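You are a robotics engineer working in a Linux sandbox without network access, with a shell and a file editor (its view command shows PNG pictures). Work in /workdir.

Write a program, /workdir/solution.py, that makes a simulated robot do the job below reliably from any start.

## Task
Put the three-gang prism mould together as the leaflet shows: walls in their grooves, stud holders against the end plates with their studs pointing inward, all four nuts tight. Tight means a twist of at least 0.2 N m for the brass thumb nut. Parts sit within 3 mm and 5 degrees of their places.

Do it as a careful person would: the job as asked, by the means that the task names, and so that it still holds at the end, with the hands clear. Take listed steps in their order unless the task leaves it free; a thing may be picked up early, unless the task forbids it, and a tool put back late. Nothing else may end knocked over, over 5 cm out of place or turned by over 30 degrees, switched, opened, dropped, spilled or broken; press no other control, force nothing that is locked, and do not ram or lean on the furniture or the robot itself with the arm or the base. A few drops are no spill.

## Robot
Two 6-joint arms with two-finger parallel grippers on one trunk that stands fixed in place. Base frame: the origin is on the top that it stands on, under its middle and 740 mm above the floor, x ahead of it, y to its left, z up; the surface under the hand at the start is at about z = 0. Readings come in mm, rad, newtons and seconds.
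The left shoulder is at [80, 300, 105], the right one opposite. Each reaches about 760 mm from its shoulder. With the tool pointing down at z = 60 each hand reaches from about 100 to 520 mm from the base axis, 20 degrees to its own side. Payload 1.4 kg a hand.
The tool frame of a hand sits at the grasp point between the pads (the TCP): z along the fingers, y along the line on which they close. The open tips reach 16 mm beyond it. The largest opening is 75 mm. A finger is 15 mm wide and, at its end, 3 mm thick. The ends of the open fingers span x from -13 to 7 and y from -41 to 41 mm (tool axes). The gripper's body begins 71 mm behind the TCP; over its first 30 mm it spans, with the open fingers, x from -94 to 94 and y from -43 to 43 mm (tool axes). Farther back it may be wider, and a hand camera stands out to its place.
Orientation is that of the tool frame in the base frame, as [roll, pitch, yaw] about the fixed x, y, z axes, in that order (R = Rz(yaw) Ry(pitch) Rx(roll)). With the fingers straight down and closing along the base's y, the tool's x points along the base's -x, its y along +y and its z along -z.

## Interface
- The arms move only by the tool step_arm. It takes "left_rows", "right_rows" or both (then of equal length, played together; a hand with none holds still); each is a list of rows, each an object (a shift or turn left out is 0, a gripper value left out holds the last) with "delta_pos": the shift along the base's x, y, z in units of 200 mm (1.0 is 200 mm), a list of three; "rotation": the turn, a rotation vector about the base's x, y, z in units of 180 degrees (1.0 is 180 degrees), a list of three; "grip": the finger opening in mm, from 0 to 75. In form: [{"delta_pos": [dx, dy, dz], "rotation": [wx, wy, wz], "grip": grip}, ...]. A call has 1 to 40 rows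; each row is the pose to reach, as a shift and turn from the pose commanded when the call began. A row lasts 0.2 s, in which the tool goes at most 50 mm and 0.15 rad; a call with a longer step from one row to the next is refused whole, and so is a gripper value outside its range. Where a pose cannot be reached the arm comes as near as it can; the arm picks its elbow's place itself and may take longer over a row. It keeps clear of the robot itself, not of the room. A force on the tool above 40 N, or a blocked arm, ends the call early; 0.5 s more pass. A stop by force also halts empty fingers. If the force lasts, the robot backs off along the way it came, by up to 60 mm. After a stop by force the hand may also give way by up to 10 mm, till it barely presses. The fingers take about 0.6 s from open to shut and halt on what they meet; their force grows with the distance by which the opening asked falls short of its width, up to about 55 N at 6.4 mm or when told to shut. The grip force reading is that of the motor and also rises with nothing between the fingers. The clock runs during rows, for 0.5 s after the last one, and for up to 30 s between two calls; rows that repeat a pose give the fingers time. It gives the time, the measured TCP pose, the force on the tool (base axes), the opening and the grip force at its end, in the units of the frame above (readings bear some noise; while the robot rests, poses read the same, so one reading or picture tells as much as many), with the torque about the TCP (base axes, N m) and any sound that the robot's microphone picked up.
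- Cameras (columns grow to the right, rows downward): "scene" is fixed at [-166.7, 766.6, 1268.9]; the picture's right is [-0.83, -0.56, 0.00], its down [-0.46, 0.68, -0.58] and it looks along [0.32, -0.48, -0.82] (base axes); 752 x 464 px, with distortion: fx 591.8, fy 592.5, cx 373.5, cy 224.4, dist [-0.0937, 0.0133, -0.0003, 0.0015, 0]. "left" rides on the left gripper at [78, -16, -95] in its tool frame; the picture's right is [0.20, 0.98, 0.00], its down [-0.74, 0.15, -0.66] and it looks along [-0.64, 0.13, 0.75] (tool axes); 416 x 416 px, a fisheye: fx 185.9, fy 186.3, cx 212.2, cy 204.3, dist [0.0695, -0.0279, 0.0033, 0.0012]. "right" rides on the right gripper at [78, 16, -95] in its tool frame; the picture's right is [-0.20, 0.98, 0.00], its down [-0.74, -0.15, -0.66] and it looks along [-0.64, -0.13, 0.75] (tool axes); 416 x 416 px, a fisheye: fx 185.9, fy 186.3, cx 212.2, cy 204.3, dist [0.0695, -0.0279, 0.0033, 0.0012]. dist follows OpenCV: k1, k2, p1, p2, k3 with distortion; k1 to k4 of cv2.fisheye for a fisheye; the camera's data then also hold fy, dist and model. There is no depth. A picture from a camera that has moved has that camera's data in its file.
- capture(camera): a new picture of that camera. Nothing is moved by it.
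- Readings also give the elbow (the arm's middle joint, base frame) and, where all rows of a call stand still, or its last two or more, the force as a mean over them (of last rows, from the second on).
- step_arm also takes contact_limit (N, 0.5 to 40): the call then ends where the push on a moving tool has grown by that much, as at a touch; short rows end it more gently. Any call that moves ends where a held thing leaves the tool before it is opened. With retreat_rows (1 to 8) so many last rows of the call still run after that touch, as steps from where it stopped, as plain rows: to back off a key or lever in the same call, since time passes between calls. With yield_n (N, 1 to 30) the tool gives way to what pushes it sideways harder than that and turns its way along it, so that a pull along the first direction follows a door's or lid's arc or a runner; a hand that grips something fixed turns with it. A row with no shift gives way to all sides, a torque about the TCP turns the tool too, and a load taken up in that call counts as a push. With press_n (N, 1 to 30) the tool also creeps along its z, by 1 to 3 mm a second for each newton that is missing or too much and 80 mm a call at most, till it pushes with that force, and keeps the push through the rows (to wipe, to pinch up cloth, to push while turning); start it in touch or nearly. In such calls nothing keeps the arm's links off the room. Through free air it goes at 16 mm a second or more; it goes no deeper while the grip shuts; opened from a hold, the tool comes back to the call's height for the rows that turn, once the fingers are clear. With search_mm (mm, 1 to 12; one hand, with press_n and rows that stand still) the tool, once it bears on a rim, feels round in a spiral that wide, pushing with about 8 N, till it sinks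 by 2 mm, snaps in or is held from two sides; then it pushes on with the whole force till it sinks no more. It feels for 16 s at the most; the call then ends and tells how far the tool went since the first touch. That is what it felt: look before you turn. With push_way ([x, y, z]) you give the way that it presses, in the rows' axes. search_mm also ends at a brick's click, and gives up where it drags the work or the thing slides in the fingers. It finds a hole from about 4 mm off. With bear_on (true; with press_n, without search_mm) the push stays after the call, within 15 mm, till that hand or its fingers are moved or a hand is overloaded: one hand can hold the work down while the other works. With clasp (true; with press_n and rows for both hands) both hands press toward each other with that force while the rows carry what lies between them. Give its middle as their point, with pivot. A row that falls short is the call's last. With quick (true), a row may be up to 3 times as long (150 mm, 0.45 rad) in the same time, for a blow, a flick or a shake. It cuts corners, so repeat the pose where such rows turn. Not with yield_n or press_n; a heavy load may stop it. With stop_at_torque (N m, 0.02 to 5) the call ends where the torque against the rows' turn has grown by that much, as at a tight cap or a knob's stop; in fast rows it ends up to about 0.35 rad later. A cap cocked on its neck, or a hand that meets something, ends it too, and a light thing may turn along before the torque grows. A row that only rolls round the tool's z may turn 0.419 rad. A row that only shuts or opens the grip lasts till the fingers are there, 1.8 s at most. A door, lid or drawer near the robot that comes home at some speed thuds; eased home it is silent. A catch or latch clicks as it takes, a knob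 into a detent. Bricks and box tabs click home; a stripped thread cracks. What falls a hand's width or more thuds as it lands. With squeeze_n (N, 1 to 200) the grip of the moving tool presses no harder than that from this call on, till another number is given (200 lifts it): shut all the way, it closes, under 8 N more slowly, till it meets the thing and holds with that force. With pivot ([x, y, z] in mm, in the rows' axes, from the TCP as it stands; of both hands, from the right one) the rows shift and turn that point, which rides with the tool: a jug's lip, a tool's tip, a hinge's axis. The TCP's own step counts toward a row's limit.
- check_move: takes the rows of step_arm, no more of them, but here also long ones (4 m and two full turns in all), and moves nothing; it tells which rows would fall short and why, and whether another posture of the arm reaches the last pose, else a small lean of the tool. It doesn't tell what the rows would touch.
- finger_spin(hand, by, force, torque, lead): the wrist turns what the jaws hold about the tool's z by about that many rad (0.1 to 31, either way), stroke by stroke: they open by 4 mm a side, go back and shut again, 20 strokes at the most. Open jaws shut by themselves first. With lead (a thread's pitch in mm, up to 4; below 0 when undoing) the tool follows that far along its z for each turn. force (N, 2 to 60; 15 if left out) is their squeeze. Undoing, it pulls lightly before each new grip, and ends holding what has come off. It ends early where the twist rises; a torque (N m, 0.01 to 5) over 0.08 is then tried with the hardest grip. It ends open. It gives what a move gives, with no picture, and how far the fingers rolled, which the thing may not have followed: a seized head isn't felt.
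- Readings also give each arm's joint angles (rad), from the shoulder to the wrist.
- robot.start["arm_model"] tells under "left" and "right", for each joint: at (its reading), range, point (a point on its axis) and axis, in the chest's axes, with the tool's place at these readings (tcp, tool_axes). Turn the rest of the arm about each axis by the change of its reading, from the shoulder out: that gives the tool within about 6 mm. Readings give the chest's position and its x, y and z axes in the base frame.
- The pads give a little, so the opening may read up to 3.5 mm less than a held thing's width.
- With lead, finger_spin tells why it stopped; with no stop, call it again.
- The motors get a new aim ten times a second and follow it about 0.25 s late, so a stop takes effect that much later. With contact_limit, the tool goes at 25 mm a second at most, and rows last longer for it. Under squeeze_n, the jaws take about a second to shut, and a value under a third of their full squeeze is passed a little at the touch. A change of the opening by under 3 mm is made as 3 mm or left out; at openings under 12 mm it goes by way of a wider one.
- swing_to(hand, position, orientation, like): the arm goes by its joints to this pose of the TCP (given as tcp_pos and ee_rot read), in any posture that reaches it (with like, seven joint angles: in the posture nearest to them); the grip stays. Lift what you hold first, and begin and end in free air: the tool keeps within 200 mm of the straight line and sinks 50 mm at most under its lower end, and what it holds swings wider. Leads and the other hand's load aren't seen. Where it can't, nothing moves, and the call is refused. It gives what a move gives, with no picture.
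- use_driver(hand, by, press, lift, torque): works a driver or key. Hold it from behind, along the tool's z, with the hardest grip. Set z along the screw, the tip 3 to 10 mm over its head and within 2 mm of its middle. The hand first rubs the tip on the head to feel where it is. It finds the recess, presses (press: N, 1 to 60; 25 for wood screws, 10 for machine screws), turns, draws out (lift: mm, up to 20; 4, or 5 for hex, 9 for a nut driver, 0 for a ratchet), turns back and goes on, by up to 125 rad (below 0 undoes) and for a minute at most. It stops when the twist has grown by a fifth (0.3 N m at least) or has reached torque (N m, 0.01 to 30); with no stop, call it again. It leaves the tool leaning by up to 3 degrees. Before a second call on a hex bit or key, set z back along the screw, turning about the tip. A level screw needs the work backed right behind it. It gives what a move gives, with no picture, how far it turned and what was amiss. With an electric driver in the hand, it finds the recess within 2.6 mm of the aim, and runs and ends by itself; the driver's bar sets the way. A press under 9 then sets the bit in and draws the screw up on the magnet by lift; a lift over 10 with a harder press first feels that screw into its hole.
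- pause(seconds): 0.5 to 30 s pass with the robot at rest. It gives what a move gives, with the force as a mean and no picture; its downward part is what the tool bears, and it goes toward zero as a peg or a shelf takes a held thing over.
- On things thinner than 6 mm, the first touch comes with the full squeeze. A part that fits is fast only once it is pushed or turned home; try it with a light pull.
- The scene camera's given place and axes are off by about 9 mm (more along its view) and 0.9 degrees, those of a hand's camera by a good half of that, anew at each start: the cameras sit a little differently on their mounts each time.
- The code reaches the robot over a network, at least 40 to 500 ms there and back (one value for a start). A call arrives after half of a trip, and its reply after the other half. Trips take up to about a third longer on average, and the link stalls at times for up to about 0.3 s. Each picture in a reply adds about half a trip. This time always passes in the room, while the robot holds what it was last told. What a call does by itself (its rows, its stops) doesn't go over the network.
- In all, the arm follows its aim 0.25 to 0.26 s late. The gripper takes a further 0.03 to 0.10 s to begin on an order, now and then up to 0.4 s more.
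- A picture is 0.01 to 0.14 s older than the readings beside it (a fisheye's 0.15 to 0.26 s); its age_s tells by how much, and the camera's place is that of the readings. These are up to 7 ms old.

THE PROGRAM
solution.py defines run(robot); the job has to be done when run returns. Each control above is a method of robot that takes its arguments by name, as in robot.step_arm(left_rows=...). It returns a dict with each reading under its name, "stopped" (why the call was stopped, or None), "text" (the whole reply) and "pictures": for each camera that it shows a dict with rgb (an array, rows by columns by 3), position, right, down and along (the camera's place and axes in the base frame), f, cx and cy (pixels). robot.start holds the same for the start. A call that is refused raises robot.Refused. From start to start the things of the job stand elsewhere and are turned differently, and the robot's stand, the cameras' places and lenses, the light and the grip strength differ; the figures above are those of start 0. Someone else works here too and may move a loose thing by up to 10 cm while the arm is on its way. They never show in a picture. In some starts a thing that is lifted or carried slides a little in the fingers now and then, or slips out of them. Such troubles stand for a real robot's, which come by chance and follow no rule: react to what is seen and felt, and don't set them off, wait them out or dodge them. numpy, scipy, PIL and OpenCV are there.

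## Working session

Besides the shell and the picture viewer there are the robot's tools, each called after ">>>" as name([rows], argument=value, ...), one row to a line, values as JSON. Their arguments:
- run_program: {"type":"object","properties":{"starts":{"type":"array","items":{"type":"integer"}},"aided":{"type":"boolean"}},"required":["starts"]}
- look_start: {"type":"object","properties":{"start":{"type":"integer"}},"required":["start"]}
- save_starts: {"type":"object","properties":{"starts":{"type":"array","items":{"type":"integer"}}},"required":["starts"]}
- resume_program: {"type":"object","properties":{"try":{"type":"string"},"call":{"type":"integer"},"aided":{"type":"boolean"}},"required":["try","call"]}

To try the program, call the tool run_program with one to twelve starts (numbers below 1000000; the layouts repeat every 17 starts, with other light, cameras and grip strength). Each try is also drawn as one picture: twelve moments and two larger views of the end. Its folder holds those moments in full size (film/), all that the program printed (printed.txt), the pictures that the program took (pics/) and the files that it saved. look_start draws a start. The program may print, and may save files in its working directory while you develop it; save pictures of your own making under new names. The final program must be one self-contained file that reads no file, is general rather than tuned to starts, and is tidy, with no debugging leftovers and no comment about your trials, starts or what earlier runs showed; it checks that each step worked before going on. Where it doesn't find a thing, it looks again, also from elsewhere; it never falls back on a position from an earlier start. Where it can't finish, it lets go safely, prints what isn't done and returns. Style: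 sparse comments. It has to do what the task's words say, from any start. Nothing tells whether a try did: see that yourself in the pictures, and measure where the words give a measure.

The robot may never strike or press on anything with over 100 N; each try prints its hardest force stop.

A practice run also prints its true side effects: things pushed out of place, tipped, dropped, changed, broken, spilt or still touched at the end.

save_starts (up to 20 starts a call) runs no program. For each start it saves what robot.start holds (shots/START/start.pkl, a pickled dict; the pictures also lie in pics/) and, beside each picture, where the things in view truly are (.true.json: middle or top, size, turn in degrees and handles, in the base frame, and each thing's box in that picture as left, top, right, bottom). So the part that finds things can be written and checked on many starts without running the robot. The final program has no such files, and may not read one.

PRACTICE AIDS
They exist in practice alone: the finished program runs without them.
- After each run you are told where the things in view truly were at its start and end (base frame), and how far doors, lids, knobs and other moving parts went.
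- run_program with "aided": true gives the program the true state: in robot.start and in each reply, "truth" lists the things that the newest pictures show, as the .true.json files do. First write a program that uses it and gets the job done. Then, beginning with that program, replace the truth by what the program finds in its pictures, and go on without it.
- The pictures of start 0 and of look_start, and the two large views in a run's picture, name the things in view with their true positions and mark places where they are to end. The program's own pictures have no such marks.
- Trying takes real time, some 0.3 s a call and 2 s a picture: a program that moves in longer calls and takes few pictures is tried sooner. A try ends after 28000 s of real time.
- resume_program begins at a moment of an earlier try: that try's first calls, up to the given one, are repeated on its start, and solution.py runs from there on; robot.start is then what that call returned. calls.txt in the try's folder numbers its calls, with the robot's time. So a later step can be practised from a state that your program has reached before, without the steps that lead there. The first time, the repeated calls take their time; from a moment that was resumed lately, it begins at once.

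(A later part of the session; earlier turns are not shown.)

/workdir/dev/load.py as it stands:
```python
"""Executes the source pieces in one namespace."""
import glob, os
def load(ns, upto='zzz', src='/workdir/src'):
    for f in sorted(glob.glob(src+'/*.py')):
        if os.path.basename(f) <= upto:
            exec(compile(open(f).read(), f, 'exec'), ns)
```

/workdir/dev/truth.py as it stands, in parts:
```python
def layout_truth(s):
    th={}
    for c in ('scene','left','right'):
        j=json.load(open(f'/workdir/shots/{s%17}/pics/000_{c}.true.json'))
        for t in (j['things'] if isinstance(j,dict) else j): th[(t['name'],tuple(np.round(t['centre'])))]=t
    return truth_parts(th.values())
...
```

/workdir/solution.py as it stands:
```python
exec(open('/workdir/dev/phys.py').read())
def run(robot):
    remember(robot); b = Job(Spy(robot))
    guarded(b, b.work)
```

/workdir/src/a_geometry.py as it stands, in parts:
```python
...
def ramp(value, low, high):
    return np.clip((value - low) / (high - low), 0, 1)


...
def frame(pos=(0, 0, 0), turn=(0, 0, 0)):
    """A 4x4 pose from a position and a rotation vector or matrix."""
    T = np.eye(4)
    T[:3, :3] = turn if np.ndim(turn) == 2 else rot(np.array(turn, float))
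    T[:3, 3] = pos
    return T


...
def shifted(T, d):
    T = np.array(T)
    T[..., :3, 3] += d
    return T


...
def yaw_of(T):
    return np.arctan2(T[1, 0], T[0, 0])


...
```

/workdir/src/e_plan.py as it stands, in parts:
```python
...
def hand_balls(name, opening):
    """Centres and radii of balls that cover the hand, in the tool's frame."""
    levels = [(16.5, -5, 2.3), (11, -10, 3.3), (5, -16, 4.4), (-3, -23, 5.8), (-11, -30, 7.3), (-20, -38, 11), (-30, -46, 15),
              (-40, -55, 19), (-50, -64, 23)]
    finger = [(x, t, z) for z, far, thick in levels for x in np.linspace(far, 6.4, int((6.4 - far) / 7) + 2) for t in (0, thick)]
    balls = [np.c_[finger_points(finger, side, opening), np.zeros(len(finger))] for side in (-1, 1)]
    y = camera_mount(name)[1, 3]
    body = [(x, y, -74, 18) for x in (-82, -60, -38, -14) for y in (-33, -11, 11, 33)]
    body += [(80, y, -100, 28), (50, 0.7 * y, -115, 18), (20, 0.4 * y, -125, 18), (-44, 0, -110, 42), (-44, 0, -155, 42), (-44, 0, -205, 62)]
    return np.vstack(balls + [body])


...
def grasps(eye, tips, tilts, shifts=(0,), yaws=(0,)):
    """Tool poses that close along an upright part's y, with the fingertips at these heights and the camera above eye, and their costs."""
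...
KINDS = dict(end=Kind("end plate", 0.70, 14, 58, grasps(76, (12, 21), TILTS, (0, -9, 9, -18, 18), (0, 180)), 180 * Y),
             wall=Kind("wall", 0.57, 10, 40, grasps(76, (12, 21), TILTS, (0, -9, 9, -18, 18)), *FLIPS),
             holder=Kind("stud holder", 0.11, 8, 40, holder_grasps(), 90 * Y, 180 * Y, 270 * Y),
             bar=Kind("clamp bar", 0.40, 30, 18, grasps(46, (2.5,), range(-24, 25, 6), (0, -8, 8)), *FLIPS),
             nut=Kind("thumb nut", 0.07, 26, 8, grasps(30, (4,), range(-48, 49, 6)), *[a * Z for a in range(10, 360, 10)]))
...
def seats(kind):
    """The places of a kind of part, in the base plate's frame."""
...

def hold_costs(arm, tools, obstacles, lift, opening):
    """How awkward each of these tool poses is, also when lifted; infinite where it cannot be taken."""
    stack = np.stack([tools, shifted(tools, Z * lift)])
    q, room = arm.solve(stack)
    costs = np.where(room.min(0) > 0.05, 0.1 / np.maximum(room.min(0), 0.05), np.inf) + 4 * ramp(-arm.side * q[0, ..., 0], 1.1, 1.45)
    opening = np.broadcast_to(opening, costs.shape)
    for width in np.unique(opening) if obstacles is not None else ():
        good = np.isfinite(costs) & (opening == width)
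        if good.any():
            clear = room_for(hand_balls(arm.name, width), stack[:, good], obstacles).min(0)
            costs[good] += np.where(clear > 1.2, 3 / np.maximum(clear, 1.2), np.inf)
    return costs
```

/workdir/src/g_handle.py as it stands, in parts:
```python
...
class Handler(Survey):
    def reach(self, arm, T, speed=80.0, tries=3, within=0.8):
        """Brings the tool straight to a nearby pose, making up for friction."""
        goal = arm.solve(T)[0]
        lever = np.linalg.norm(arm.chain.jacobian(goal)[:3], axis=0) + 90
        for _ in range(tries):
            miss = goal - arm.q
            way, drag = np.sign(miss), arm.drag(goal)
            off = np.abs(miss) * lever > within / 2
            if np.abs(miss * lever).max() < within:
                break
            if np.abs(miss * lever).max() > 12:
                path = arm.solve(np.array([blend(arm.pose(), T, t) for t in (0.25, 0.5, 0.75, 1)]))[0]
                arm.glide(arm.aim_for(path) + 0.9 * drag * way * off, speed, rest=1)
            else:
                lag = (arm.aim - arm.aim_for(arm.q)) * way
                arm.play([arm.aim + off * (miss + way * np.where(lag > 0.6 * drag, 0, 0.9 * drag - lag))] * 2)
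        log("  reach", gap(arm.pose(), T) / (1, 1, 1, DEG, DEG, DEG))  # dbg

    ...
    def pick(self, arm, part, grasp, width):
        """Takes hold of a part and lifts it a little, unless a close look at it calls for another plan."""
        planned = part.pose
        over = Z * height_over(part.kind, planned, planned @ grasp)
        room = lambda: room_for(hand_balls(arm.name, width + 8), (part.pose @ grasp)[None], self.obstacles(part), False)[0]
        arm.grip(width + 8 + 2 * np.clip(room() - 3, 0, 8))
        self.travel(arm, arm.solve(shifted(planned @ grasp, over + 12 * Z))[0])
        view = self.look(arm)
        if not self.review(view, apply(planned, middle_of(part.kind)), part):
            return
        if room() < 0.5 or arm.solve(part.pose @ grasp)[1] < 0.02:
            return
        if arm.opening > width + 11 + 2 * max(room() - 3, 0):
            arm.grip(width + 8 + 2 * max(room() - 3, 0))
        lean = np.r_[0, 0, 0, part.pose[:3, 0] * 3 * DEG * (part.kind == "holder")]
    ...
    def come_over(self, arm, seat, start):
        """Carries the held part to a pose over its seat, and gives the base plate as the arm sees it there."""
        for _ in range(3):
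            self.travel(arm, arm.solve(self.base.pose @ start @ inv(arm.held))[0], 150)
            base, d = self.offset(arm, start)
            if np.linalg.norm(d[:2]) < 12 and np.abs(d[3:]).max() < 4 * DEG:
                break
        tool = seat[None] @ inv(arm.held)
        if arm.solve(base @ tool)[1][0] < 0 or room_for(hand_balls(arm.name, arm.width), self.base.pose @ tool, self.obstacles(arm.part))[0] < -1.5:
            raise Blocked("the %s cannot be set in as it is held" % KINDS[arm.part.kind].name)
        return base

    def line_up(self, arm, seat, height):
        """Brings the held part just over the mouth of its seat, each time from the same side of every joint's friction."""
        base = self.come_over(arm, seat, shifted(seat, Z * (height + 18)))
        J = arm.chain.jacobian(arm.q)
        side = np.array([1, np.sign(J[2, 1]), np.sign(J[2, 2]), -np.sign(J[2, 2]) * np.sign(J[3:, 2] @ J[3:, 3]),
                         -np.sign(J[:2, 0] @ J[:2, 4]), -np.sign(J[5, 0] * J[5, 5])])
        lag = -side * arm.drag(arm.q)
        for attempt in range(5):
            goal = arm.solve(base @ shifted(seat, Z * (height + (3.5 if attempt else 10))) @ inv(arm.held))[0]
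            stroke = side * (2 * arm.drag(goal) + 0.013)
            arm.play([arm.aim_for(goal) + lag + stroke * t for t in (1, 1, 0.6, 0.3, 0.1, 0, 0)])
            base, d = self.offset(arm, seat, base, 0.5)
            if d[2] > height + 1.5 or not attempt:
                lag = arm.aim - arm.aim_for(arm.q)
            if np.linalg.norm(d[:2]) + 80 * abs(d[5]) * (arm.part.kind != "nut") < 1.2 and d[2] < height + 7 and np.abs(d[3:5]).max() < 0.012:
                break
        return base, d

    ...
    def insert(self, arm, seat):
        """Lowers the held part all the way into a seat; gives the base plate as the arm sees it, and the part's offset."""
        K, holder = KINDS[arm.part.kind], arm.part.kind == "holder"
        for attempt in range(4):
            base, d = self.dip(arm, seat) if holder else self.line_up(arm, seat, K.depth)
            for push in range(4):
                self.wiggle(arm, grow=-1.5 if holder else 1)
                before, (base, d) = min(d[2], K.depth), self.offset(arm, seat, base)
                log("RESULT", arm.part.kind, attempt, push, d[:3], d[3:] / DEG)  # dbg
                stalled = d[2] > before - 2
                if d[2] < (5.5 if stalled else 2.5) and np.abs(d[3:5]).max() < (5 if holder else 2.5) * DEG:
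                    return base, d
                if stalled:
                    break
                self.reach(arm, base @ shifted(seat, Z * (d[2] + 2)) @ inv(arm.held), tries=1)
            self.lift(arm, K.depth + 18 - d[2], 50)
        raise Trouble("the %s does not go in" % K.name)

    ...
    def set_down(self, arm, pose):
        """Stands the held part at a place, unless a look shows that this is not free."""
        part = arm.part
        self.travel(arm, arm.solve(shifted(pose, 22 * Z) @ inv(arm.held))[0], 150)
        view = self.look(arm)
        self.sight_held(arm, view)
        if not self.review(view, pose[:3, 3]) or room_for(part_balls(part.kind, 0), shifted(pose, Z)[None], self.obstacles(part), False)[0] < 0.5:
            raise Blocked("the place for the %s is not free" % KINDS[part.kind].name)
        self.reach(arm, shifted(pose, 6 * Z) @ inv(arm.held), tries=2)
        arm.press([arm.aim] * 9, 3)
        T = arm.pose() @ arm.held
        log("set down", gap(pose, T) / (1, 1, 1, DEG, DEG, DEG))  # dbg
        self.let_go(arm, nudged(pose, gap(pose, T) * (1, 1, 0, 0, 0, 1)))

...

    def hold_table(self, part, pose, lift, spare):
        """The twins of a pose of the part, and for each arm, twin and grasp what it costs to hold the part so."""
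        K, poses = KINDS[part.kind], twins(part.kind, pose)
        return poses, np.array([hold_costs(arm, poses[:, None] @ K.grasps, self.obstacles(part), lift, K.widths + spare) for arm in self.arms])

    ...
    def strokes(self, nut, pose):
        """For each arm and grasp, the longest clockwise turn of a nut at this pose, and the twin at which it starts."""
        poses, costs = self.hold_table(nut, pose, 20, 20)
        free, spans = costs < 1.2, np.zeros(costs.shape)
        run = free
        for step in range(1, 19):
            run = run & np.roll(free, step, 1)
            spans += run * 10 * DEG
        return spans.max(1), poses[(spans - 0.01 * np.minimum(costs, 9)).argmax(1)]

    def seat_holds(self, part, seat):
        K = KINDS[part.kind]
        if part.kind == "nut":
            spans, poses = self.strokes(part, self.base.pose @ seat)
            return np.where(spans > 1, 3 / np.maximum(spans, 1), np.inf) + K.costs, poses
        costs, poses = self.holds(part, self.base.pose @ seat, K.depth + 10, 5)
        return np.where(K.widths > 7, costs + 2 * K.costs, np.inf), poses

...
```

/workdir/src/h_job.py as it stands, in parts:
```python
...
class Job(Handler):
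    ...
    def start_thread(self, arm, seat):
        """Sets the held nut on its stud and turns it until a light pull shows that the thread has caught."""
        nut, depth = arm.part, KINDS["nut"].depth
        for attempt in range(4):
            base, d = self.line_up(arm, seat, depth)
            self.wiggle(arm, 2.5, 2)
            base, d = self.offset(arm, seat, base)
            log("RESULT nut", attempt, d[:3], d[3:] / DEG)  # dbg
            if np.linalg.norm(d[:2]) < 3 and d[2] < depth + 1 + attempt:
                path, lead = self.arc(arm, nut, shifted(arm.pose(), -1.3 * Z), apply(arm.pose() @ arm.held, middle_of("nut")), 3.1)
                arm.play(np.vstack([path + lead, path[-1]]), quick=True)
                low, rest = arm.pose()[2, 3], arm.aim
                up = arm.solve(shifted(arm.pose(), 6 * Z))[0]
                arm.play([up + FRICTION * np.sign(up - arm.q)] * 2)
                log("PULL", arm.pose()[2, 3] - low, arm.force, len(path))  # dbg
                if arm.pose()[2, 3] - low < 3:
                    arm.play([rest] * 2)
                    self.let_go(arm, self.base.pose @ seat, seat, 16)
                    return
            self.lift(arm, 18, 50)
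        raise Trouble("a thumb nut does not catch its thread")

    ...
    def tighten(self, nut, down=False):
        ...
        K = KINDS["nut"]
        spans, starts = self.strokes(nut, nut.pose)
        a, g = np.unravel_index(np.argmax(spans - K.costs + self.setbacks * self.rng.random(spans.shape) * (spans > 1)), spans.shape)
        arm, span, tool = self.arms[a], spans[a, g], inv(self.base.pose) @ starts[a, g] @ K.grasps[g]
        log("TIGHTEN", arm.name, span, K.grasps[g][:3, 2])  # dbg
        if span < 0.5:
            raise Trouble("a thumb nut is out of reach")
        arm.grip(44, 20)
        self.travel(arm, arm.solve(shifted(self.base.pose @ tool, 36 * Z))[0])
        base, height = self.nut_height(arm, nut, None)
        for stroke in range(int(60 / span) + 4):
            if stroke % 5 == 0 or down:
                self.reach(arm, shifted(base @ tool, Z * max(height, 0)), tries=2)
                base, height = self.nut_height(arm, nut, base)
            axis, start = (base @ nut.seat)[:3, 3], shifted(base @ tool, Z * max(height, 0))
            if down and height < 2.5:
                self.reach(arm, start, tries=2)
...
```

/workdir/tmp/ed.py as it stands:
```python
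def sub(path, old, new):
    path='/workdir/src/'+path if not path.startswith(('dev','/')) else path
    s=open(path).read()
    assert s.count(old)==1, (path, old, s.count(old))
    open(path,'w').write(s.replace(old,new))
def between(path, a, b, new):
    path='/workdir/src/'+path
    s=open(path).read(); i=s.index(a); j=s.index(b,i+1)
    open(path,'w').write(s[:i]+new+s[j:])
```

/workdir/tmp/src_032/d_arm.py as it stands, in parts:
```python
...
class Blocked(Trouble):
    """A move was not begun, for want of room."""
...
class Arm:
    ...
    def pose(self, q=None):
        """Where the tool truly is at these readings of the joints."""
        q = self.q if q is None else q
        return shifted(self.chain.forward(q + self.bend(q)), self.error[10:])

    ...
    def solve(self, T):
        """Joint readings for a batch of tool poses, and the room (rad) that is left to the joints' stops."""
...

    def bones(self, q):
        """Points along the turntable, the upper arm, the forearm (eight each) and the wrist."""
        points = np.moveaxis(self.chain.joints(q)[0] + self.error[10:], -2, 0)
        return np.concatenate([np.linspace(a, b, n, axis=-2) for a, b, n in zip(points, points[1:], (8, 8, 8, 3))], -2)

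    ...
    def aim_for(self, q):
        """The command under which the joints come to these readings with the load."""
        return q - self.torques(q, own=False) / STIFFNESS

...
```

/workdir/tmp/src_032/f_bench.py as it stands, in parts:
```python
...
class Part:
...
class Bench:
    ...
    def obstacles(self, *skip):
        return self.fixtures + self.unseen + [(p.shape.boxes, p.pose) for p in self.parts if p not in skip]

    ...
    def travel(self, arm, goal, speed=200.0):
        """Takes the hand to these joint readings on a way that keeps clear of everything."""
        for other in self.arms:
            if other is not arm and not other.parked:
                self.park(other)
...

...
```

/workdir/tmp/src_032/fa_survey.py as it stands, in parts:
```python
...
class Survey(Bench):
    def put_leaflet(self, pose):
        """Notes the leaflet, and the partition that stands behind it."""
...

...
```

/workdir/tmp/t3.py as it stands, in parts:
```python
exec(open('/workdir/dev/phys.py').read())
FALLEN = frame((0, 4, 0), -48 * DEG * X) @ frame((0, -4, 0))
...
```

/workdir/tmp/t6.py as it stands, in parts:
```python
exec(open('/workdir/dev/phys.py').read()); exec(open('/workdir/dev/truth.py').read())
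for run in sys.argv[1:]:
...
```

```bash
cd /workdir; cat dev/pre.py dev/hooks.py; cat dev/build.py; df -h /workdir | tail -1; du -sh runs; cp -r src tmp/src_033
```

```text
import os; os.environ["OMP_NUM_THREADS"]=os.environ["OPENBLAS_NUM_THREADS"]="1"
import sys,pickle,time,glob,json; sys.path.insert(0,'/workdir/dev')
from load import load; load(globals())
exec(open('/workdir/dev/viz.py').read())
np.set_printoptions(precision=2,suppress=True,linewidth=200)
def nominal(n):
    s=1 if n=='right' else -1
    al=unit(np.array([-.643,-.133*s,.7545])); ri=unit(np.array([-.203*s,.979,0])); ri=unit(ri-al*(al@ri))
    return frame((78,16*s,-95),np.stack([ri,np.cross(al,ri),al],1))
def readpose(o,n): return frame(o[n+'_tcp_pos'],Rotation.from_euler('xyz',o[n+'_ee_rot']).as_matrix())
def fit_mount(pics,n):
    p=dict(pics[0]); p['rgb']=np.mean([q['rgb'] for q in pics],0); v=View(p); v.pose=nominal(n)
    f=Fit([v],[(finger_shape(75),np.eye(4))],prior(4.5,.3),(0,0,0),seek=6)
    return inv(f.moved(np.eye(4)))@nominal(n),f
# development hooks: logging, annotated pictures, checkpoints
import os, pickle, time, re
cv2.setNumThreads(1)
np.set_printoptions(precision=2, suppress=True, linewidth=200, legacy='1.25')
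DEV = dict(calls=0, t=0.0, n=0, t0=time.time(), trace=[])
def fmt(a): return '%.2f' % a if isinstance(a, (float, np.floating)) else str(a)
def log(*a):
    with open('log.txt', 'a') as f: print('[%d %.0fs]' % (DEV['calls'], DEV['t']), *map(fmt, a), file=f)
def pack(view):
    d = {k: v for k, v in vars(view).items() if k not in ('image', 'fields', 'rgb', 'mask', 'clear', 'cache', 'open', 'colours', 'ridges', 'tints')}
    d['rgb'] = cv2.imencode('.png', view.rgb)[1]; d['mask'] = cv2.imencode('.png', view.mask)[1]; d['clear'] = cv2.imencode('.png', view.clear)[1]; d['open'] = cv2.imencode('.png', view.open)[1]; return d
def unpack(d):
    v = View.__new__(View); vars(v).update(d); v.rgb = cv2.imdecode(d['rgb'], 1); v.mask = cv2.imdecode(d['mask'], 0); v.clear = cv2.imdecode(d.get('clear', d['mask']), 0); v.hand = d.get('hand', []); v.open = cv2.imdecode(d.get('open', d['mask']), 0)
    return v
def show(tag, view, *fits, parts=(), **extra):
    os.makedirs('dbg', exist_ok=True); DEV['n'] += 1
    name = 'dbg/%04d_%s' % (DEV['calls'], tag.replace(' ', '_'))
    while os.path.exists(name + '.jpg'): name += '+'
    im = up(view.rgb, 2)
    for f in fits:
        for k, e in enumerate(f.edges):
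            if e.view is view: draw_fit(im, f, 2, k)
    draw_parts(im, view, list(parts), 2)
    label(im, name[4:] + ' ' + ' '.join('%.2f/%d' % (f.support, f.seen) for f in fits))
    cv2.imwrite(name + '.jpg', im, [cv2.IMWRITE_JPEG_QUALITY, 88])
    pickle.dump(dict(view=pack(view), fits=[dict(f.args, nudge=f.nudge) for f in fits], **extra), open(name + '.pkl', 'wb'))
_fit_init = Fit.__init__
def _init(self, views, parts, spread, pivot, others=(), **kw):
    _fit_init(self, views, parts, spread, pivot, others, **kw)
    name = lambda s: next((k for k, v in SHAPES.items() if v is s), None)
    self.args = dict(parts=[(name(s), T) for s, T in parts], spread=spread, pivot=pivot, others=[(name(s), T) for s, T in others], kw=kw)
Fit.__init__ = _init
class Spy:
    def __init__(s, robot): s._r = robot; s.start = robot.start; s.Refused = robot.Refused
    def __getattr__(s, k):
        f = getattr(s._r, k)
        def call(**kw):
            o = f(**kw); DEV['calls'] += 1; DEV['t'] = o.get('t', DEV['t'])
            if o.get('truth'): DEV['truth'] = o['truth']
            if o.get('stopped'): log('STOPPED', o['stopped'])
            extra = [l for l in o.get('text', '').split('\n') if l and not re.match(r'(t:|left_|right_|chest |left joints|right joints|truth|picture|\[image)', l)]
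            if extra and k != 'capture': log('TEXT', ' | '.join(extra)[:600])
            return o
        return call
def checkpoint(job, views=False):
    r = job.robot; job.robot = None
    for a in job.arms: a.robot = None
    import copy
    state = dict(calls=DEV['calls'], arms=[{k: v for k, v in vars(a).items() if k not in ('chain', 'part', 'reply', 'view')} for a in job.arms],
                 holds=[job.parts.index(a.part) if a.part else None for a in job.arms],
                 parts=[{k: v for k, v in vars(p).items() if k != 'shape'} for p in job.parts],
                 model=DEV['model'], views=[pack(v) for v in job.views] if views else [], rest={k: v for k, v in vars(job).items() if k not in ('robot', 'arms', 'parts', 'base', 'leaflet', 'sightings', 'views')})
    os.makedirs('ckpt', exist_ok=True); pickle.dump(state, open('ckpt/%d.pkl' % DEV['calls'], 'wb'))
    job.robot = r
    for a in job.arms: a.robot = r
    log('CHECKPOINT', DEV['calls'])
def restore(cls, robot, path):
    st = pickle.load(open(path, 'rb')); robot.start = dict(robot.start, **st['model']); DEV['model'] = st['model']
    job = cls(robot); DEV['calls'] = st['calls']; job.unseen = []; vars(job).update(st['rest']); job.views = [unpack(d) for d in st.get('views', [])]
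    for d in st['parts']:
        p = Part(d['kind'], d['pose']); vars(p).update(d); job.parts.append(p)
    job.base = [p for p in job.parts if p.kind == 'base'][0]; job.leaflet = [p for p in job.parts if p.kind == 'leaflet'][0]
    for a, d, h in zip(job.arms, st['arms'], st['holds']):
        vars(a).update(d); a.robot = robot; a.view = View(pickle.load(open('/workdir/shots/0/start.pkl', 'rb'))['pictures'][a.name]); mask_hand(a.view, a.mount, 75); a.part = None if h is None else job.parts[h]
    return job
def remember(robot): DEV['model'] = {k: v for k, v in robot.start.items() if k not in ('pictures', 'truth', 'text')}
def truth_world(job, things):
    for k, T, t in truth_parts(things):
        if k == 'base' and T[1, 0] < 0: T = T @ frame(turn=Z * np.pi)
        job.parts.append(Part(k, T))
    job.base = [p for p in job.parts if p.kind == 'base'][0]
    job.parts.append(Part('leaflet', job.base.pose @ frame((0, -125, 0), Z * np.pi) @ frame(turn=X * 60 * DEG) @ frame((0, 150, 0))))

def resume(cls, robot, run, call):
    b = restore(cls, Spy(robot), '/workdir/runs/%s/ckpt/%d.pkl' % (run, call))
    for a in b.arms: a.note(robot.start)
    return b
def refit(path, k=0, **kw):
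    d = pickle.load(open(path, 'rb')); v = unpack(d['view']); f = d['fits'][k]; S = lambda l: [(SHAPES[n], T) for n, T in l]
    return v, Fit([v], S(f['parts']), f['spread'], f['pivot'], S(f['others']), **dict(f['kw'], **kw)), d
def offline(cls, run, call):
    class R: start = pickle.load(open('/workdir/shots/0/start.pkl', 'rb')); Refused = Exception
    globals()['log'] = lambda *a: print(*map(fmt, a))
    return restore(cls, R(), '/workdir/runs/%s/ckpt/%d.pkl' % (run, call))
import glob,sys
head='''"""Puts the three-gang prism mould together.

The arms are calibrated on the base plate, the bench is surveyed with the hand cameras, and each part is then picked,
lined up and set in by fitting its edges to close pictures. The order is end plates, walls, stud holders, bars, nuts.
"""
'''
body=''.join(l for f in sorted(glob.glob('/workdir/src/*.py')) for l in open(f) if not l.rstrip().endswith('# dbg'))
open(sys.argv[1] if len(sys.argv)>1 else '/workdir/solution.py','w').write(head+body)
/dev/vda        252G  6.0G   76G   8% /
4.4G	runs
```

View /workdir/runs/033_start41/film.png

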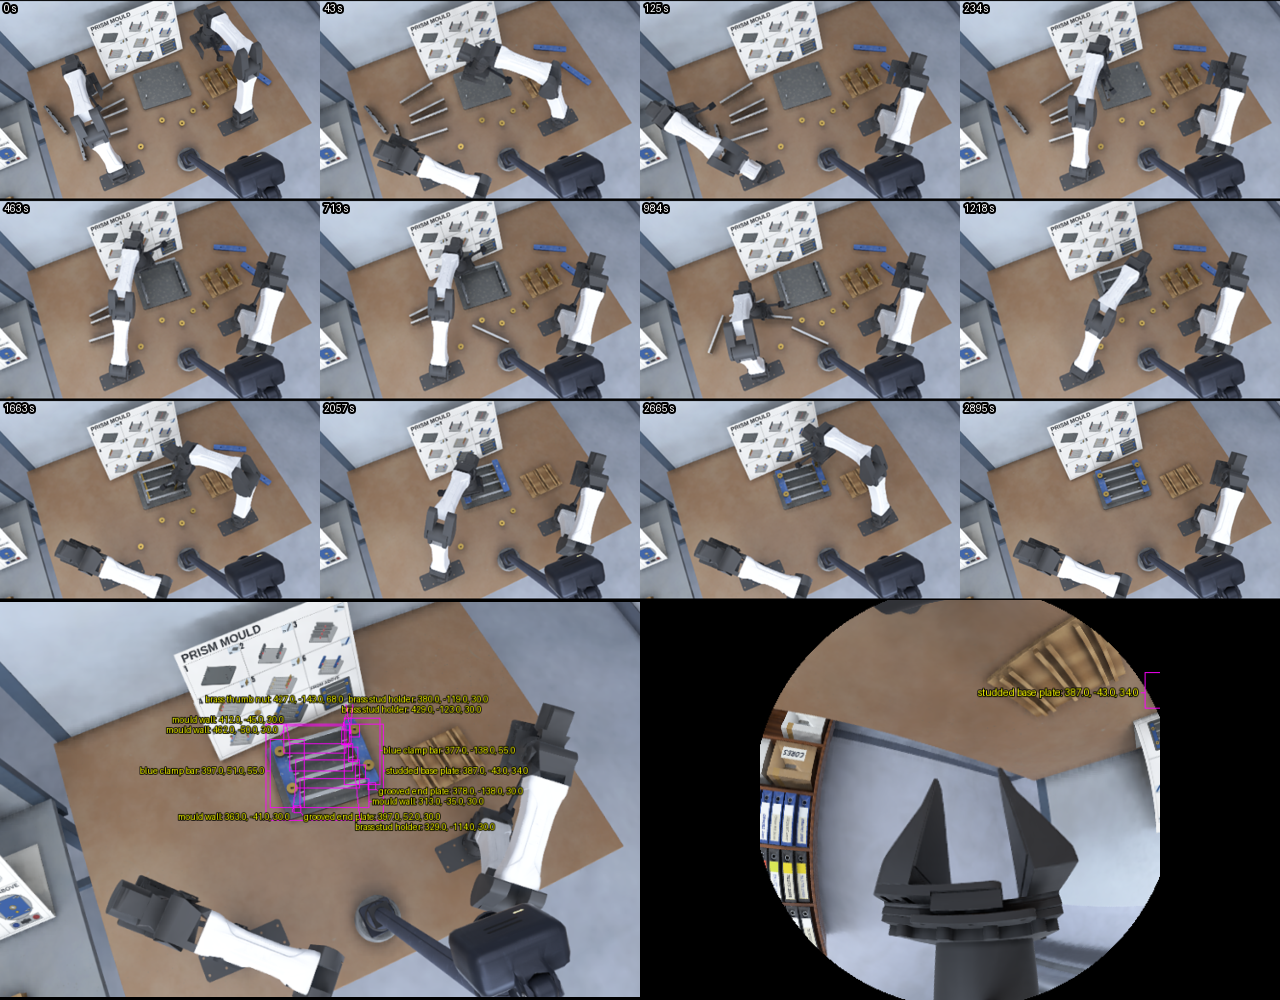

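```bash
cd /workdir; cat > tmp/e1.py <<'EOF'
exec(open('/workdir/tmp/ed.py').read())
# 1 hand model
sub('e_plan.py', '''    body = [(x, y, -74, 18) for x in (-82, -60, -38, -14) for y in (-33, -11, 11, 33)]
''', '''    body = [(x, y, z, 10) for x, z in ((-56, -53), (-68, -53.5), (-82, -58)) for y in range(-30, 31, 12)]
    body += [(x, y, -74, 18) for x in (-82, -60, -38, -14) for y in (-33, -11, 11, 33)]
''')
# 2 stretch
sub('e_plan.py', '''def hold_costs(arm, tools, obstacles, lift, opening):
    """How awkward each of these tool poses is, also when lifted; infinite where it cannot be taken."""
    stack = np.stack([tools, shifted(tools, Z * lift)])
    q, room = arm.solve(stack)
    costs = np.where(room.min(0) > 0.05, 0.1 / np.maximum(room.min(0), 0.05), np.inf) + 4 * ramp(-arm.side * q[0, ..., 0], 1.1, 1.45)
''', '''def hold_costs(arm, tools, obstacles, lift, opening, strain=5):
    """How awkward each of these tool poses is, also when lifted; infinite where it cannot be taken."""
    stack = np.stack([tools, shifted(tools, Z * lift)])
    q, room = arm.solve(stack)
    costs = np.where(room.min(0) > 0.05, 0.1 / np.maximum(room.min(0), 0.05), np.inf) + 4 * ramp(-arm.side * q[0, ..., 0], 1.1, 1.45)
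    costs += strain * arm.stretched(q).max(0)
''')
sub('d_arm.py', '''    def bones(self, q):''', '''    def posture(self, T):
        """Joint readings for a tool pose, which must be in reach or no farther out of it than the hand is now."""
        q, room = self.solve(T)
        if room < min(self.solve(self.pose())[1], 0) - 0.03:
            raise Blocked("a place is out of the %s arm's reach" % self.name)
        return q

    def stretched(self, q):
        """From 0 to 1, how near the arm is to full stretch, where it moves and feels least well."""
        return ramp(q[..., 2] - self.chain.straight, 0.85, 0.4)

    def bones(self, q):''')
EOF
python3 tmp/e1.py; cat > tmp/t4.py <<'EOF'
exec(open('/workdir/dev/phys.py').read())
exec(open('/workdir/dev/truth.py').read())
log=lambda *a:0
for s in range(17):
    class R: start = pickle.load(open(f'/workdir/shots/{s}/start.pkl','rb')); Refused=Exception
    b=Job(R()); b.unseen=[]
    P=layout_truth(s); B=[T for k,T,t in P if k=='base'][0]
    if B[1,0]<0: B=B@frame(turn=Z*np.pi)
    b.base=Part('base',B); b.parts=[b.base]
    b.put_leaflet(B @ frame((0, -125, 0), Z * np.pi) @ frame(turn=X * 60 * DEG) @ frame((0, 150, 0)))
    row=[]
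    for kind in KINDS:
        for seat in seats(kind):
            p=Part(kind,np.eye(4)); K=KINDS[kind]
            goal=seat@LOOSE_HOLDER if kind=='holder' else seat
            c,poses=b.seat_holds(p,goal); out=[]
            for a in (0,1):
                g=np.argmin(c[a])
                if np.isfinite(c[a,g]):
                    q=b.arms[a].solve(shifted(poses[a,g]@K.grasps[g],Z*(K.depth+10)))[0]
                    out.append('%.1f/%.2f'%(c[a,g],q[2]-b.arms[a].chain.straight))
                else: out.append('-')
            row.append(kind[0]+' '+' '.join(out))
            p.pose,p.seat=B@seat,seat; b.parts.append(p)
    print(s,B[:2,3].round(),round(yaw_of(B)/DEG),' | '.join(row))
EOF
time python3 tmp/t4.py
```

```text
0 [385. -34.] 84 e 1.5/0.92 8.8/0.45 | e 21.3/0.30 0.8/1.12 | w 17.1/0.61 5.3/0.75 | w 6.4/0.65 2.1/0.79 | w 2.5/0.86 0.9/0.92 | w 0.9/0.86 0.7/1.00 | h 4.3/0.89 9.0/0.61 | h 1.7/0.86 6.0/0.70 | h 1.1/1.00 3.6/0.79 | h 14.1/0.39 1.7/0.93 | h 10.0/0.53 1.0/1.07 | h 6.8/0.64 0.9/1.20 | b 1.9/0.96 8.4/0.52 | b - 1.2/1.05 | n 1.1/1.17 3.3/0.87 | n 3.2/0.90 6.1/0.85 | n 5.1/0.83 1.0/1.50 | n - 1.6/1.00
1 [401. 137.] 41 e 1.8/0.82 - | e 0.8/1.15 4.9/0.64 | w 1.0/0.86 12.4/0.33 | w 0.7/1.13 13.7/0.50 | w 0.6/1.19 15.4/0.34 | w 0.6/1.41 20.8/0.35 | h 3.3/0.80 - | h 1.7/0.95 - | h 1.0/1.09 - | h 1.3/0.84 - | h 1.0/1.15 - | h 0.8/1.30 - | b 1.9/0.87 - | b 1.2/1.05 4.2/0.69 | n 1.4/1.03 - | n 3.6/0.86 - | n 1.0/1.54 4.2/0.85 | n 1.6/1.00 3.0/0.88
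2 [366. -28.] 85 e 0.9/0.91 7.6/0.55 | e 15.2/0.34 0.8/1.19 | w 9.5/0.37 4.2/0.85 | w 4.3/0.83 1.5/0.88 | w 1.5/0.86 0.8/0.99 | w 0.8/0.97 0.7/1.06 | h 2.7/0.86 8.1/0.69 | h 1.2/0.85 5.2/0.77 | h 1.0/1.01 2.9/0.85 | h 11.9/0.57 1.2/0.87 | h 8.4/0.66 1.0/1.03 | h 5.5/0.75 0.9/1.26 | b 1.3/0.95 7.4/0.61 | b - 1.1/1.12 | n 1.0/1.26 3.2/0.87 | n 2.4/0.87 5.7/0.93 | n 4.4/0.83 1.0/1.54 | n - 1.5/1.07
3 [385. -78.] 96 e 1.9/0.82 3.0/0.81 | e - 0.8/1.11 | w 18.2/0.32 1.6/0.80 | w 8.4/0.48 1.0/0.86 | w 4.7/0.80 0.7/1.08 | w 2.8/0.82 0.6/1.30 | h 5.8/0.72 4.5/0.83 | h 3.1/0.82 2.4/0.79 | h 1.6/0.82 1.1/0.94 | h - 1.6/0.95 | h - 1.0/1.10 | h - 0.9/1.25 | b 2.0/0.86 3.0/0.85 | b - 1.2/1.01 | n 1.4/1.03 1.6/0.95 | n 3.2/0.82 4.4/0.91 | n - 1.0/1.51 | n - 1.7/0.96
4 [323. -59.] 92 e 0.9/1.07 2.0/0.81 | e 9.0/0.45 0.8/1.40 | w 6.1/0.68 1.0/0.84 | w 3.1/0.80 0.7/1.02 | w 1.5/0.85 0.6/1.23 | w 0.9/0.87 0.6/1.39 | h 1.7/0.85 2.8/0.86 | h 1.1/0.98 1.2/0.85 | h 0.9/1.10 1.0/0.99 | h 14.5/0.30 1.0/1.14 | h 8.1/0.42 0.9/1.27 | h 5.1/0.61 0.8/1.48 | b 1.2/1.01 2.0/0.85 | b 8.7/0.51 1.1/1.33 | n 1.0/1.31 1.4/0.94 | n 1.6/0.96 3.2/0.89 | n 5.1/0.82 1.0/1.64 | n - 1.0/1.26
5 [366. -35.] 91 e 0.9/0.95 5.6/0.72 | e 9.1/0.75 0.8/1.16 | w 8.8/0.45 4.7/0.67 | w 4.1/0.85 1.5/0.89 | w 2.0/0.80 0.8/0.94 | w 0.9/0.87 0.6/1.15 | h 2.7/0.87 6.8/0.81 | h 1.2/0.87 4.0/0.75 | h 1.0/1.01 1.8/0.86 | h 14.2/0.36 1.5/0.83 | h 10.9/0.46 1.0/1.12 | h 4.4/0.72 0.9/1.25 | b 1.3/0.99 5.5/0.76 | b 10.3/0.68 1.2/1.07 | n 1.0/1.25 2.5/0.87 | n 2.1/0.89 5.4/0.94 | n 5.4/0.92 1.0/1.54 | n - 1.5/1.02
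6 [ 386. -104.] 87 e 3.6/0.76 2.7/0.84 | e - 0.8/1.23 | w - 1.4/0.96 | w 15.5/0.30 0.8/0.87 | w 7.3/0.58 0.6/1.13 | w 4.0/0.88 0.6/1.32 | h 8.1/0.69 4.3/0.88 | h 4.9/0.80 1.7/0.85 | h 2.7/0.77 1.1/0.98 | h - 1.1/0.93 | h - 0.9/1.10 | h - 0.8/1.34 | b 3.6/0.80 3.0/0.88 | b - 1.1/1.15 | n 1.7/0.89 1.6/0.97 | n 4.7/0.86 4.0/0.84 | n - 1.0/1.60 | n - 1.4/1.04
7 [387. -43.] 84 e 1.5/0.87 7.8/0.53 | e - 0.8/1.14 | w 18.3/0.54 5.1/0.77 | w 7.3/0.57 1.8/0.82 | w 3.2/0.79 0.8/0.96 | w 1.4/0.94 0.7/1.04 | h 4.5/0.83 8.4/0.66 | h 2.3/0.80 5.4/0.75 | h 1.1/0.95 3.0/0.84 | h - 1.7/0.95 | h 11.1/0.64 1.0/1.08 | h 7.8/0.72 0.9/1.21 | b 1.9/0.91 7.6/0.59 | b - 1.2/1.06 | n 1.2/1.11 3.3/0.90 | n 3.3/0.84 5.7/0.87 | n 5.4/0.85 1.0/1.49 | n - 1.6/1.01
8 [383.  91.] 87 e 0.8/1.17 - | e 2.6/0.86 2.6/0.88 | w 1.1/0.88 - | w 0.9/0.93 9.8/0.31 | w 0.6/1.12 5.7/0.72 | w 0.6/1.33 3.5/0.76 | h 1.1/0.86 - | h 1.0/1.04 - | h 0.8/1.30 - | h 4.3/0.88 6.8/0.81 | h 1.7/0.85 4.0/0.75 | h 1.1/0.99 1.8/0.86 | b 1.2/1.08 - | b 3.0/0.90 2.8/0.78 | n 1.0/1.54 - | n 1.5/1.03 - | n 1.6/0.98 1.5/0.99 | n 4.2/0.87 3.9/0.88
9 [328. -38.] 101 e 0.8/1.20 2.6/0.89 | e 10.4/0.37 0.8/1.26 | w 4.1/0.89 1.3/0.99 | w 2.5/0.76 0.8/0.91 | w 1.4/0.94 0.6/1.16 | w 0.8/0.90 0.6/1.36 | h 1.2/0.91 3.8/0.76 | h 1.0/1.03 1.7/0.90 | h 0.9/1.20 1.1/1.02 | h 14.2/0.36 1.1/0.96 | h 12.0/0.38 0.9/1.13 | h 6.3/0.56 0.8/1.37 | b 1.1/1.16 2.7/0.78 | b 9.8/0.43 1.1/1.18 | n 1.0/1.32 1.5/1.00 | n 1.2/1.09 3.9/0.87 | n 5.1/0.90 1.0/1.63 | n 6.9/0.91 1.2/1.09
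10 [354. -44.] 98 e 0.9/1.04 3.4/0.78 | e 11.2/0.43 0.8/1.18 | w 6.6/0.64 1.3/0.88 | w 3.7/0.74 0.9/0.89 | w 2.1/0.79 0.7/1.07 | w 1.4/0.96 0.6/1.28 | h 2.2/0.82 4.7/0.82 | h 1.2/0.94 2.5/0.78 | h 1.0/1.06 1.1/0.93 | h - 1.1/0.85 | h 14.1/0.40 1.0/1.03 | h 11.8/0.41 0.8/1.29 | b 1.2/0.98 3.3/0.82 | b 10.2/0.33 1.2/1.09 | n 1.0/1.26 1.6/0.92 | n 1.6/0.93 4.4/0.86 | n 5.7/0.85 1.0/1.57 | n - 1.6/1.04
11 [399. -50.] 87 e 2.1/0.79 7.4/0.57 | e - 0.9/1.06 | w - 6.5/0.65 | w 8.8/0.44 2.5/0.76 | w 4.2/0.85 0.9/0.94 | w 1.8/0.82 0.7/1.05 | h 5.5/0.74 8.3/0.67 | h 2.7/0.87 5.2/0.77 | h 1.2/0.87 2.8/0.87 | h - 1.7/0.86 | h 13.8/0.42 1.1/1.02 | h 10.2/0.51 0.9/1.16 | b 2.0/0.84 7.1/0.62 | b - 1.3/1.10 | n 1.4/1.03 3.2/0.89 | n 3.9/0.82 6.1/0.90 | n 6.6/0.85 1.0/1.47 | n - 1.7/0.92
12 [399. -29.] 90 e 1.5/0.92 8.9/0.43 | e - 0.9/0.97 | w 18.1/0.33 8.3/0.50 | w 6.5/0.63 3.3/0.78 | w 3.0/0.81 1.0/0.84 | w 1.4/0.92 0.7/0.98 | h 4.3/0.87 9.7/0.55 | h 1.9/0.84 6.3/0.67 | h 1.1/0.98 3.6/0.78 | h - 2.7/0.93 | h 12.0/0.56 1.1/0.93 | h 8.8/0.63 1.0/1.08 | b 1.9/0.96 8.5/0.50 | b - 1.3/1.01 | n 1.1/1.16 3.6/0.87 | n 3.2/0.88 6.9/0.89 | n 5.7/0.88 1.0/1.32 | n - 2.1/0.89
13 [349. -23.] 92 e 0.9/1.09 5.5/0.72 | e 6.3/0.75 0.8/1.20 | w 5.8/0.70 3.9/0.73 | w 2.5/0.86 1.4/0.81 | w 1.4/0.95 0.7/0.96 | w 0.8/1.00 0.6/1.16 | h 1.7/0.88 6.6/0.82 | h 1.1/1.02 3.8/0.77 | h 0.9/1.14 1.8/0.87 | h 11.7/0.35 1.1/0.88 | h 8.7/0.65 1.0/1.05 | h 2.5/0.84 0.8/1.28 | b 1.2/1.02 5.4/0.77 | b 6.2/0.79 1.1/1.12 | n 1.0/1.30 2.4/0.85 | n 1.7/0.98 5.1/0.88 | n 4.4/0.87 1.0/1.56 | n 6.9/0.91 1.5/1.07
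14 [341. -90.] 90 e 1.5/0.81 1.5/0.89 | e 14.3/0.37 0.8/1.40 | w 13.3/0.26 0.9/0.87 | w 6.2/0.66 0.7/1.06 | w 3.7/0.75 0.6/1.28 | w 2.3/0.78 0.5/1.44 | h 4.3/0.86 2.6/0.77 | h 2.0/0.83 1.1/0.92 | h 1.2/0.95 1.0/1.05 | h - 1.0/1.14 | h - 0.9/1.28 | h 14.4/0.31 0.8/1.49 | b 1.4/0.86 1.9/0.93 | b - 1.1/1.33 | n 1.2/1.13 1.2/1.06 | n 2.7/0.83 3.0/0.86 | n 6.9/0.90 1.0/1.66 | n - 1.0/1.26
15 [356. -41.] 84 e 1.0/0.90 5.5/1.09 | e 18.2/0.32 0.8/1.28 | w 9.7/0.34 2.6/0.85 | w 4.5/0.81 0.9/0.87 | w 1.7/0.83 0.7/0.97 | w 0.8/0.94 0.6/1.15 | h 2.8/0.84 6.4/0.66 | h 1.3/0.84 3.8/0.77 | h 1.0/1.00 1.8/0.86 | h 12.6/0.51 1.1/0.99 | h 9.0/0.61 0.9/1.13 | h 6.1/0.70 0.8/1.34 | b 1.3/0.94 5.8/0.75 | b - 1.1/1.22 | n 1.0/1.25 2.5/0.86 | n 2.4/0.85 5.1/0.86 | n 4.7/0.87 1.0/1.61 | n - 1.1/1.16
16 [379. -35.] 95 e 1.0/0.91 5.6/0.71 | e 10.2/0.39 0.9/1.05 | w 9.5/0.39 3.3/0.70 | w 4.7/0.80 2.1/0.80 | w 2.5/0.89 0.8/0.89 | w 1.4/0.94 0.6/1.13 | h 3.1/0.82 7.1/0.78 | h 1.6/0.82 4.3/0.72 | h 1.1/0.97 1.7/0.85 | h - 1.7/0.86 | h 13.2/0.47 1.1/1.02 | h 5.8/0.55 0.9/1.17 | b 1.3/0.96 5.5/0.76 | b 9.9/0.46 1.3/1.09 | n 1.0/1.20 2.7/0.88 | n 2.1/0.85 5.4/0.84 | n 5.7/0.90 1.0/1.46 | n - 1.8/0.90
real	0m35.933s
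user	0m33.620s
sys	0m1.262s
```

```bash
cd /workdir; cat > tmp/e2.py <<'EOF'
exec(open('/workdir/tmp/ed.py').read())
sub('g_handle.py', '''    def hold_table(self, part, pose, lift, spare):''', '''    def hold_table(self, part, pose, lift, spare, strain=5):''')
sub('g_handle.py', '''self.obstacles(part), lift, K.widths + spare) for arm''', '''self.obstacles(part), lift, K.widths + spare, strain) for arm''')
sub('e_plan.py', 'lift, opening, strain=5):', 'lift, opening, strain=5):')
between('g_handle.py', '''        poses, costs = self.hold_table(nut, pose, 20, 20)''', '''    def seat_holds''', '''        for strain in (2.5, 0):
            poses, costs = self.hold_table(nut, pose, 20, 20, strain)
            free, spans = costs < 1.2, np.zeros(costs.shape)
            run = free
            for step in range(1, 19):
                run = run & np.roll(free, step, 1)
                spans += run * 10 * DEG
            if spans.max() > 1.3:
                break
        return spans.max(1), poses[(spans - 0.01 * np.minimum(costs, 9)).argmax(1)]

''')
sub('g_handle.py', 'self.base.pose @ seat, K.depth + 10, 5)', 'self.base.pose @ seat, K.depth + 14, 5)')
# guards
sub('g_handle.py', '''        goal = arm.solve(T)[0]
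        lever''', '''        goal = arm.posture(T)
        lever''')
sub('g_handle.py', 'self.travel(arm, arm.solve(shifted(planned @ grasp, over + 12 * Z))[0])', 'self.travel(arm, arm.hover(shifted(planned @ grasp, over), 12))')
sub('g_handle.py', 'self.travel(arm, arm.solve(self.base.pose @ start @ inv(arm.held))[0], 150)', 'self.travel(arm, arm.hover(shifted(self.base.pose @ start @ inv(arm.held), -6 * Z), 6), 150)')
sub('g_handle.py', 'goal = arm.solve(base @ shifted(seat, Z * (height + (3.5 if attempt else 10))) @ inv(arm.held))[0]', 'goal = arm.posture(base @ shifted(seat, Z * (height + (3.5 if attempt else 10))) @ inv(arm.held))')
sub('g_handle.py', 'lag = arm.aim - arm.aim_for(arm.q)\n', 'lag = np.clip(arm.aim - arm.aim_for(arm.q), -0.08, 0.08)\n')
sub('g_handle.py', 'self.travel(arm, arm.solve(shifted(pose, 22 * Z) @ inv(arm.held))[0], 150)', 'self.travel(arm, arm.hover(shifted(pose, 15 * Z) @ inv(arm.held), 7), 150)')
sub('h_job.py', 'self.travel(arm, arm.solve(shifted(self.base.pose @ tool, 36 * Z))[0])', 'self.travel(arm, arm.hover(shifted(self.base.pose @ tool, 28 * Z), 8))')
sub('d_arm.py', '''    def stretched(self, q):''', '''    def hover(self, T, spare):
        """Joint readings for a tool pose, or for one so much higher if that is in reach."""
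        q, room = self.solve(shifted(T, Z * spare))
        return q if room > 0.02 else self.posture(T)

    def stretched(self, q):''')
sub('g_handle.py', '''                stalled = d[2] > before - 2
                if d[2] < (5.5 if stalled else 2.5) and np.abs(d[3:5]).max() < (5 if holder else 2.5) * DEG:
                    return base, d
                if stalled:
                    break
''', '''                stalled, lean = d[2] > before - 2, np.abs(d[3:5]).max() / (2 if holder else 1)
                astray = np.linalg.norm(d[:2]) > (12 if holder else 4.5)
                if d[2] < (5.5 if stalled else 2.5) and lean < 2.5 * DEG and not astray:
                    return base, d
                if stalled or astray or lean > 3.5 * DEG:
                    break
''')
sub('h_job.py', 'if np.linalg.norm(d[:2]) < 3 and d[2] < depth + 1 + attempt:', 'if np.linalg.norm(d[:2]) < 3 and d[2] < depth + 1 + attempt and np.abs(d[3:5]).max() < 5 * DEG:')
EOF
python3 tmp/e2.py; grep -hE "RESULT" runs/033_*/log.txt runs/032_*/log.txt | python3 -c "
import sys,re,numpy as np
rows={}
for l in sys.stdin:
    k=l.split('RESULT')[1].split()[0]; v=[float(x) for x in re.findall(r'-?\d+\.\d*',l.split('RESULT')[1])]
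    rows.setdefault(k,[]).append(v)
np.set_printoptions(precision=1,suppress=True,linewidth=200)
for k,r in rows.items():
    r=np.array(r); deep=r[:,2]<(5.5 if k!='nut' else 10)
    lat=np.hypot(r[:,0],r[:,1]); lean=np.abs(r[:,3:5]).max(1)
    print(k,len(r),deep.sum(),'lat',np.sort(lat[deep])[-12:],'lean',np.sort(lean[deep])[-12:], 'lean not deep',np.sort(lean[~deep])[-20:])
"
```

```text
end 26 26 lat [0.9 0.9 0.9 0.9 1.  1.  1.  1.1 1.1 1.6 1.7 2. ] lean [0.8 0.8 0.8 0.8 0.9 0.9 0.9 0.9 0.9 0.9 1.5 1.5] lean not deep []
wall 128 60 lat [1.4 1.4 1.5 1.7 1.7 1.8 1.9 1.9 2.1 2.4 2.7 2.9] lean [1.1 1.2 1.2 1.3 1.3 1.3 1.3 1.3 1.4 1.6 1.9 1.9] lean not deep [ 1.1  1.1  1.2  1.2  1.3  1.4  1.4  1.4  1.5  1.5  1.7  2.1  3.8  9.5 10.1 10.9 13.1 13.2 13.6 22.6]
holder 124 103 lat [5.1 5.2 5.5 5.6 6.1 6.2 6.2 6.3 6.5 6.5 9.1 9.6] lean [2.8 2.8 2.8 2.9 3.2 3.4 3.4 3.7 3.8 4.2 6.4 9.5] lean not deep [0.5 0.5 0.7 0.7 0.7 0.9 0.9 0.9 0.9 1.  1.  1.1 1.2 1.3 1.3 1.5 2.  2.  2.2 2.3]
bar 79 20 lat [ 0.6  0.7  0.8  0.9  1.2  1.3  1.4  1.6  1.7  1.9  2.2 29.8] lean [0.8 0.9 1.1 1.2 1.3 1.4 1.4 1.4 1.5 1.5 2.4 2.5] lean not deep [1.2 1.2 1.2 1.2 1.3 1.3 1.3 1.4 1.4 1.4 1.4 1.4 1.5 1.5 1.5 1.5 1.5 1.6 1.6 1.7]
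nut 38 38 lat [ 1.1  1.2  1.2  1.3  1.3  1.4  1.6  1.6  2.1  2.4 37.5 75.2] lean [ 0.7  0.7  1.1  1.1  3.3  5.2  5.7  6.   6.3  6.7  7.2 11.7] lean not deep []
```

```bash
cd /workdir; ls runs/033_start41 runs/033_start41/film; cat runs/033_start41/printed.txt | head -30; ls runs/033_start41/pics | tail -5; for r in runs/033_*; do echo $r; grep -E "RESULT (wall|bar|end)" $r/log.txt | awk '{printf "%s%s.%s ", substr($4,1,1), $5, $6} END {print ""}'; done
```

```text
runs/033_start41:
calls.txt
ckpt
dbg
film
film.png
log.txt
pics
printed.txt
solution.py

runs/033_start41/film:
00_0s.png
01_43s.png
02_125s.png
03_234s.png
04_463s.png
05_713s.png
06_984s.png
07_1218s.png
08_1663s.png
09_2057s.png
10_2665s.png
11_2895s.png
The mould is put together and its four nuts are tight.
995_right.png
997_right.json
997_right.png
999_right.json
999_right.png
runs/033_start41
e0.0 e0.0 w0.0 w0.1 w0.2 w1.0 w1.1 w1.2 w1.3 w2.0 w2.1 w2.2 w3.0 w3.1 w0.0 w0.1 w0.2 w1.0 w1.1 w1.2 w2.0 w2.1 w2.2 w3.0 w3.1 w0.0 w0.1 w1.0 w1.1 w1.2 w2.0 w2.1 w3.0 w3.1 w0.0 w0.0 w0.1 w0.0 w0.0 w0.0 b0.0 b1.0 b2.0 b3.0 b0.0 b1.0 b0.0 
runs/033_start42
e0.0 e0.0 w0.0 w0.0 w0.0 w0.0 b0.0 b0.1 b0.0 
runs/033_start43
e0.0 e0.0 w0.0 w0.0 w0.0 w0.1 w0.2 w0.0 
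runs/033_start44
e0.0 e0.0 w0.0 w0.0 w0.0 w0.0 b0.0 b0.0 
runs/033_start45
e0.0 e0.0 w0.0 w0.0 w0.0 w0.0 b0.0 b0.0 
runs/033_start46
e0.0 e0.0 w0.0 w0.1 w0.2 w1.0 w1.1 w1.2 w2.0 w2.1 w3.0 w3.1 w0.0 w0.1 w1.0 w1.1 w2.0 w2.1 w3.0 w3.1 w3.2 w0.0 w0.1 w0.2 w1.0 w1.1 w2.0 w2.1 w3.0 w3.1 w0.0 w0.0 w0.0 w0.0 b0.0 b0.0 b1.0 b2.0 b3.0 b0.0 b1.0 b2.0 b3.0 b0.0 b1.0 b2.0 b3.0 b0.0 b1.0 b2.0 b3.0 b0.0 b1.0 b2.0 b3.0 b0.0 b1.0 b2.0 b3.0 b0.0 b1.0 b2.0 b3.0 b0.0 b1.0 b2.0 b3.0 b0.0 b1.0 b2.0 b3.0 b0.0 b1.0 b2.0 b3.0 b0.0 b1.0 b2.0 b3.0 b0.0 b1.0 b2.0 b3.0 b0.0 b1.0 b2.0 b3.0 
runs/033_start47
e0.0 e0.0 w0.0 w0.0 w0.0 w0.0 b0.0 b1.0 b0.0 b0.1 b1.0 b1.1 
runs/033_start48
e0.0 e0.0 w0.0 w0.0 w0.0 w0.0 b0.0 b0.0 
runs/033_start49
e0.0 e0.0 w0.0 w0.0 w0.0 w0.0 b0.0 
```

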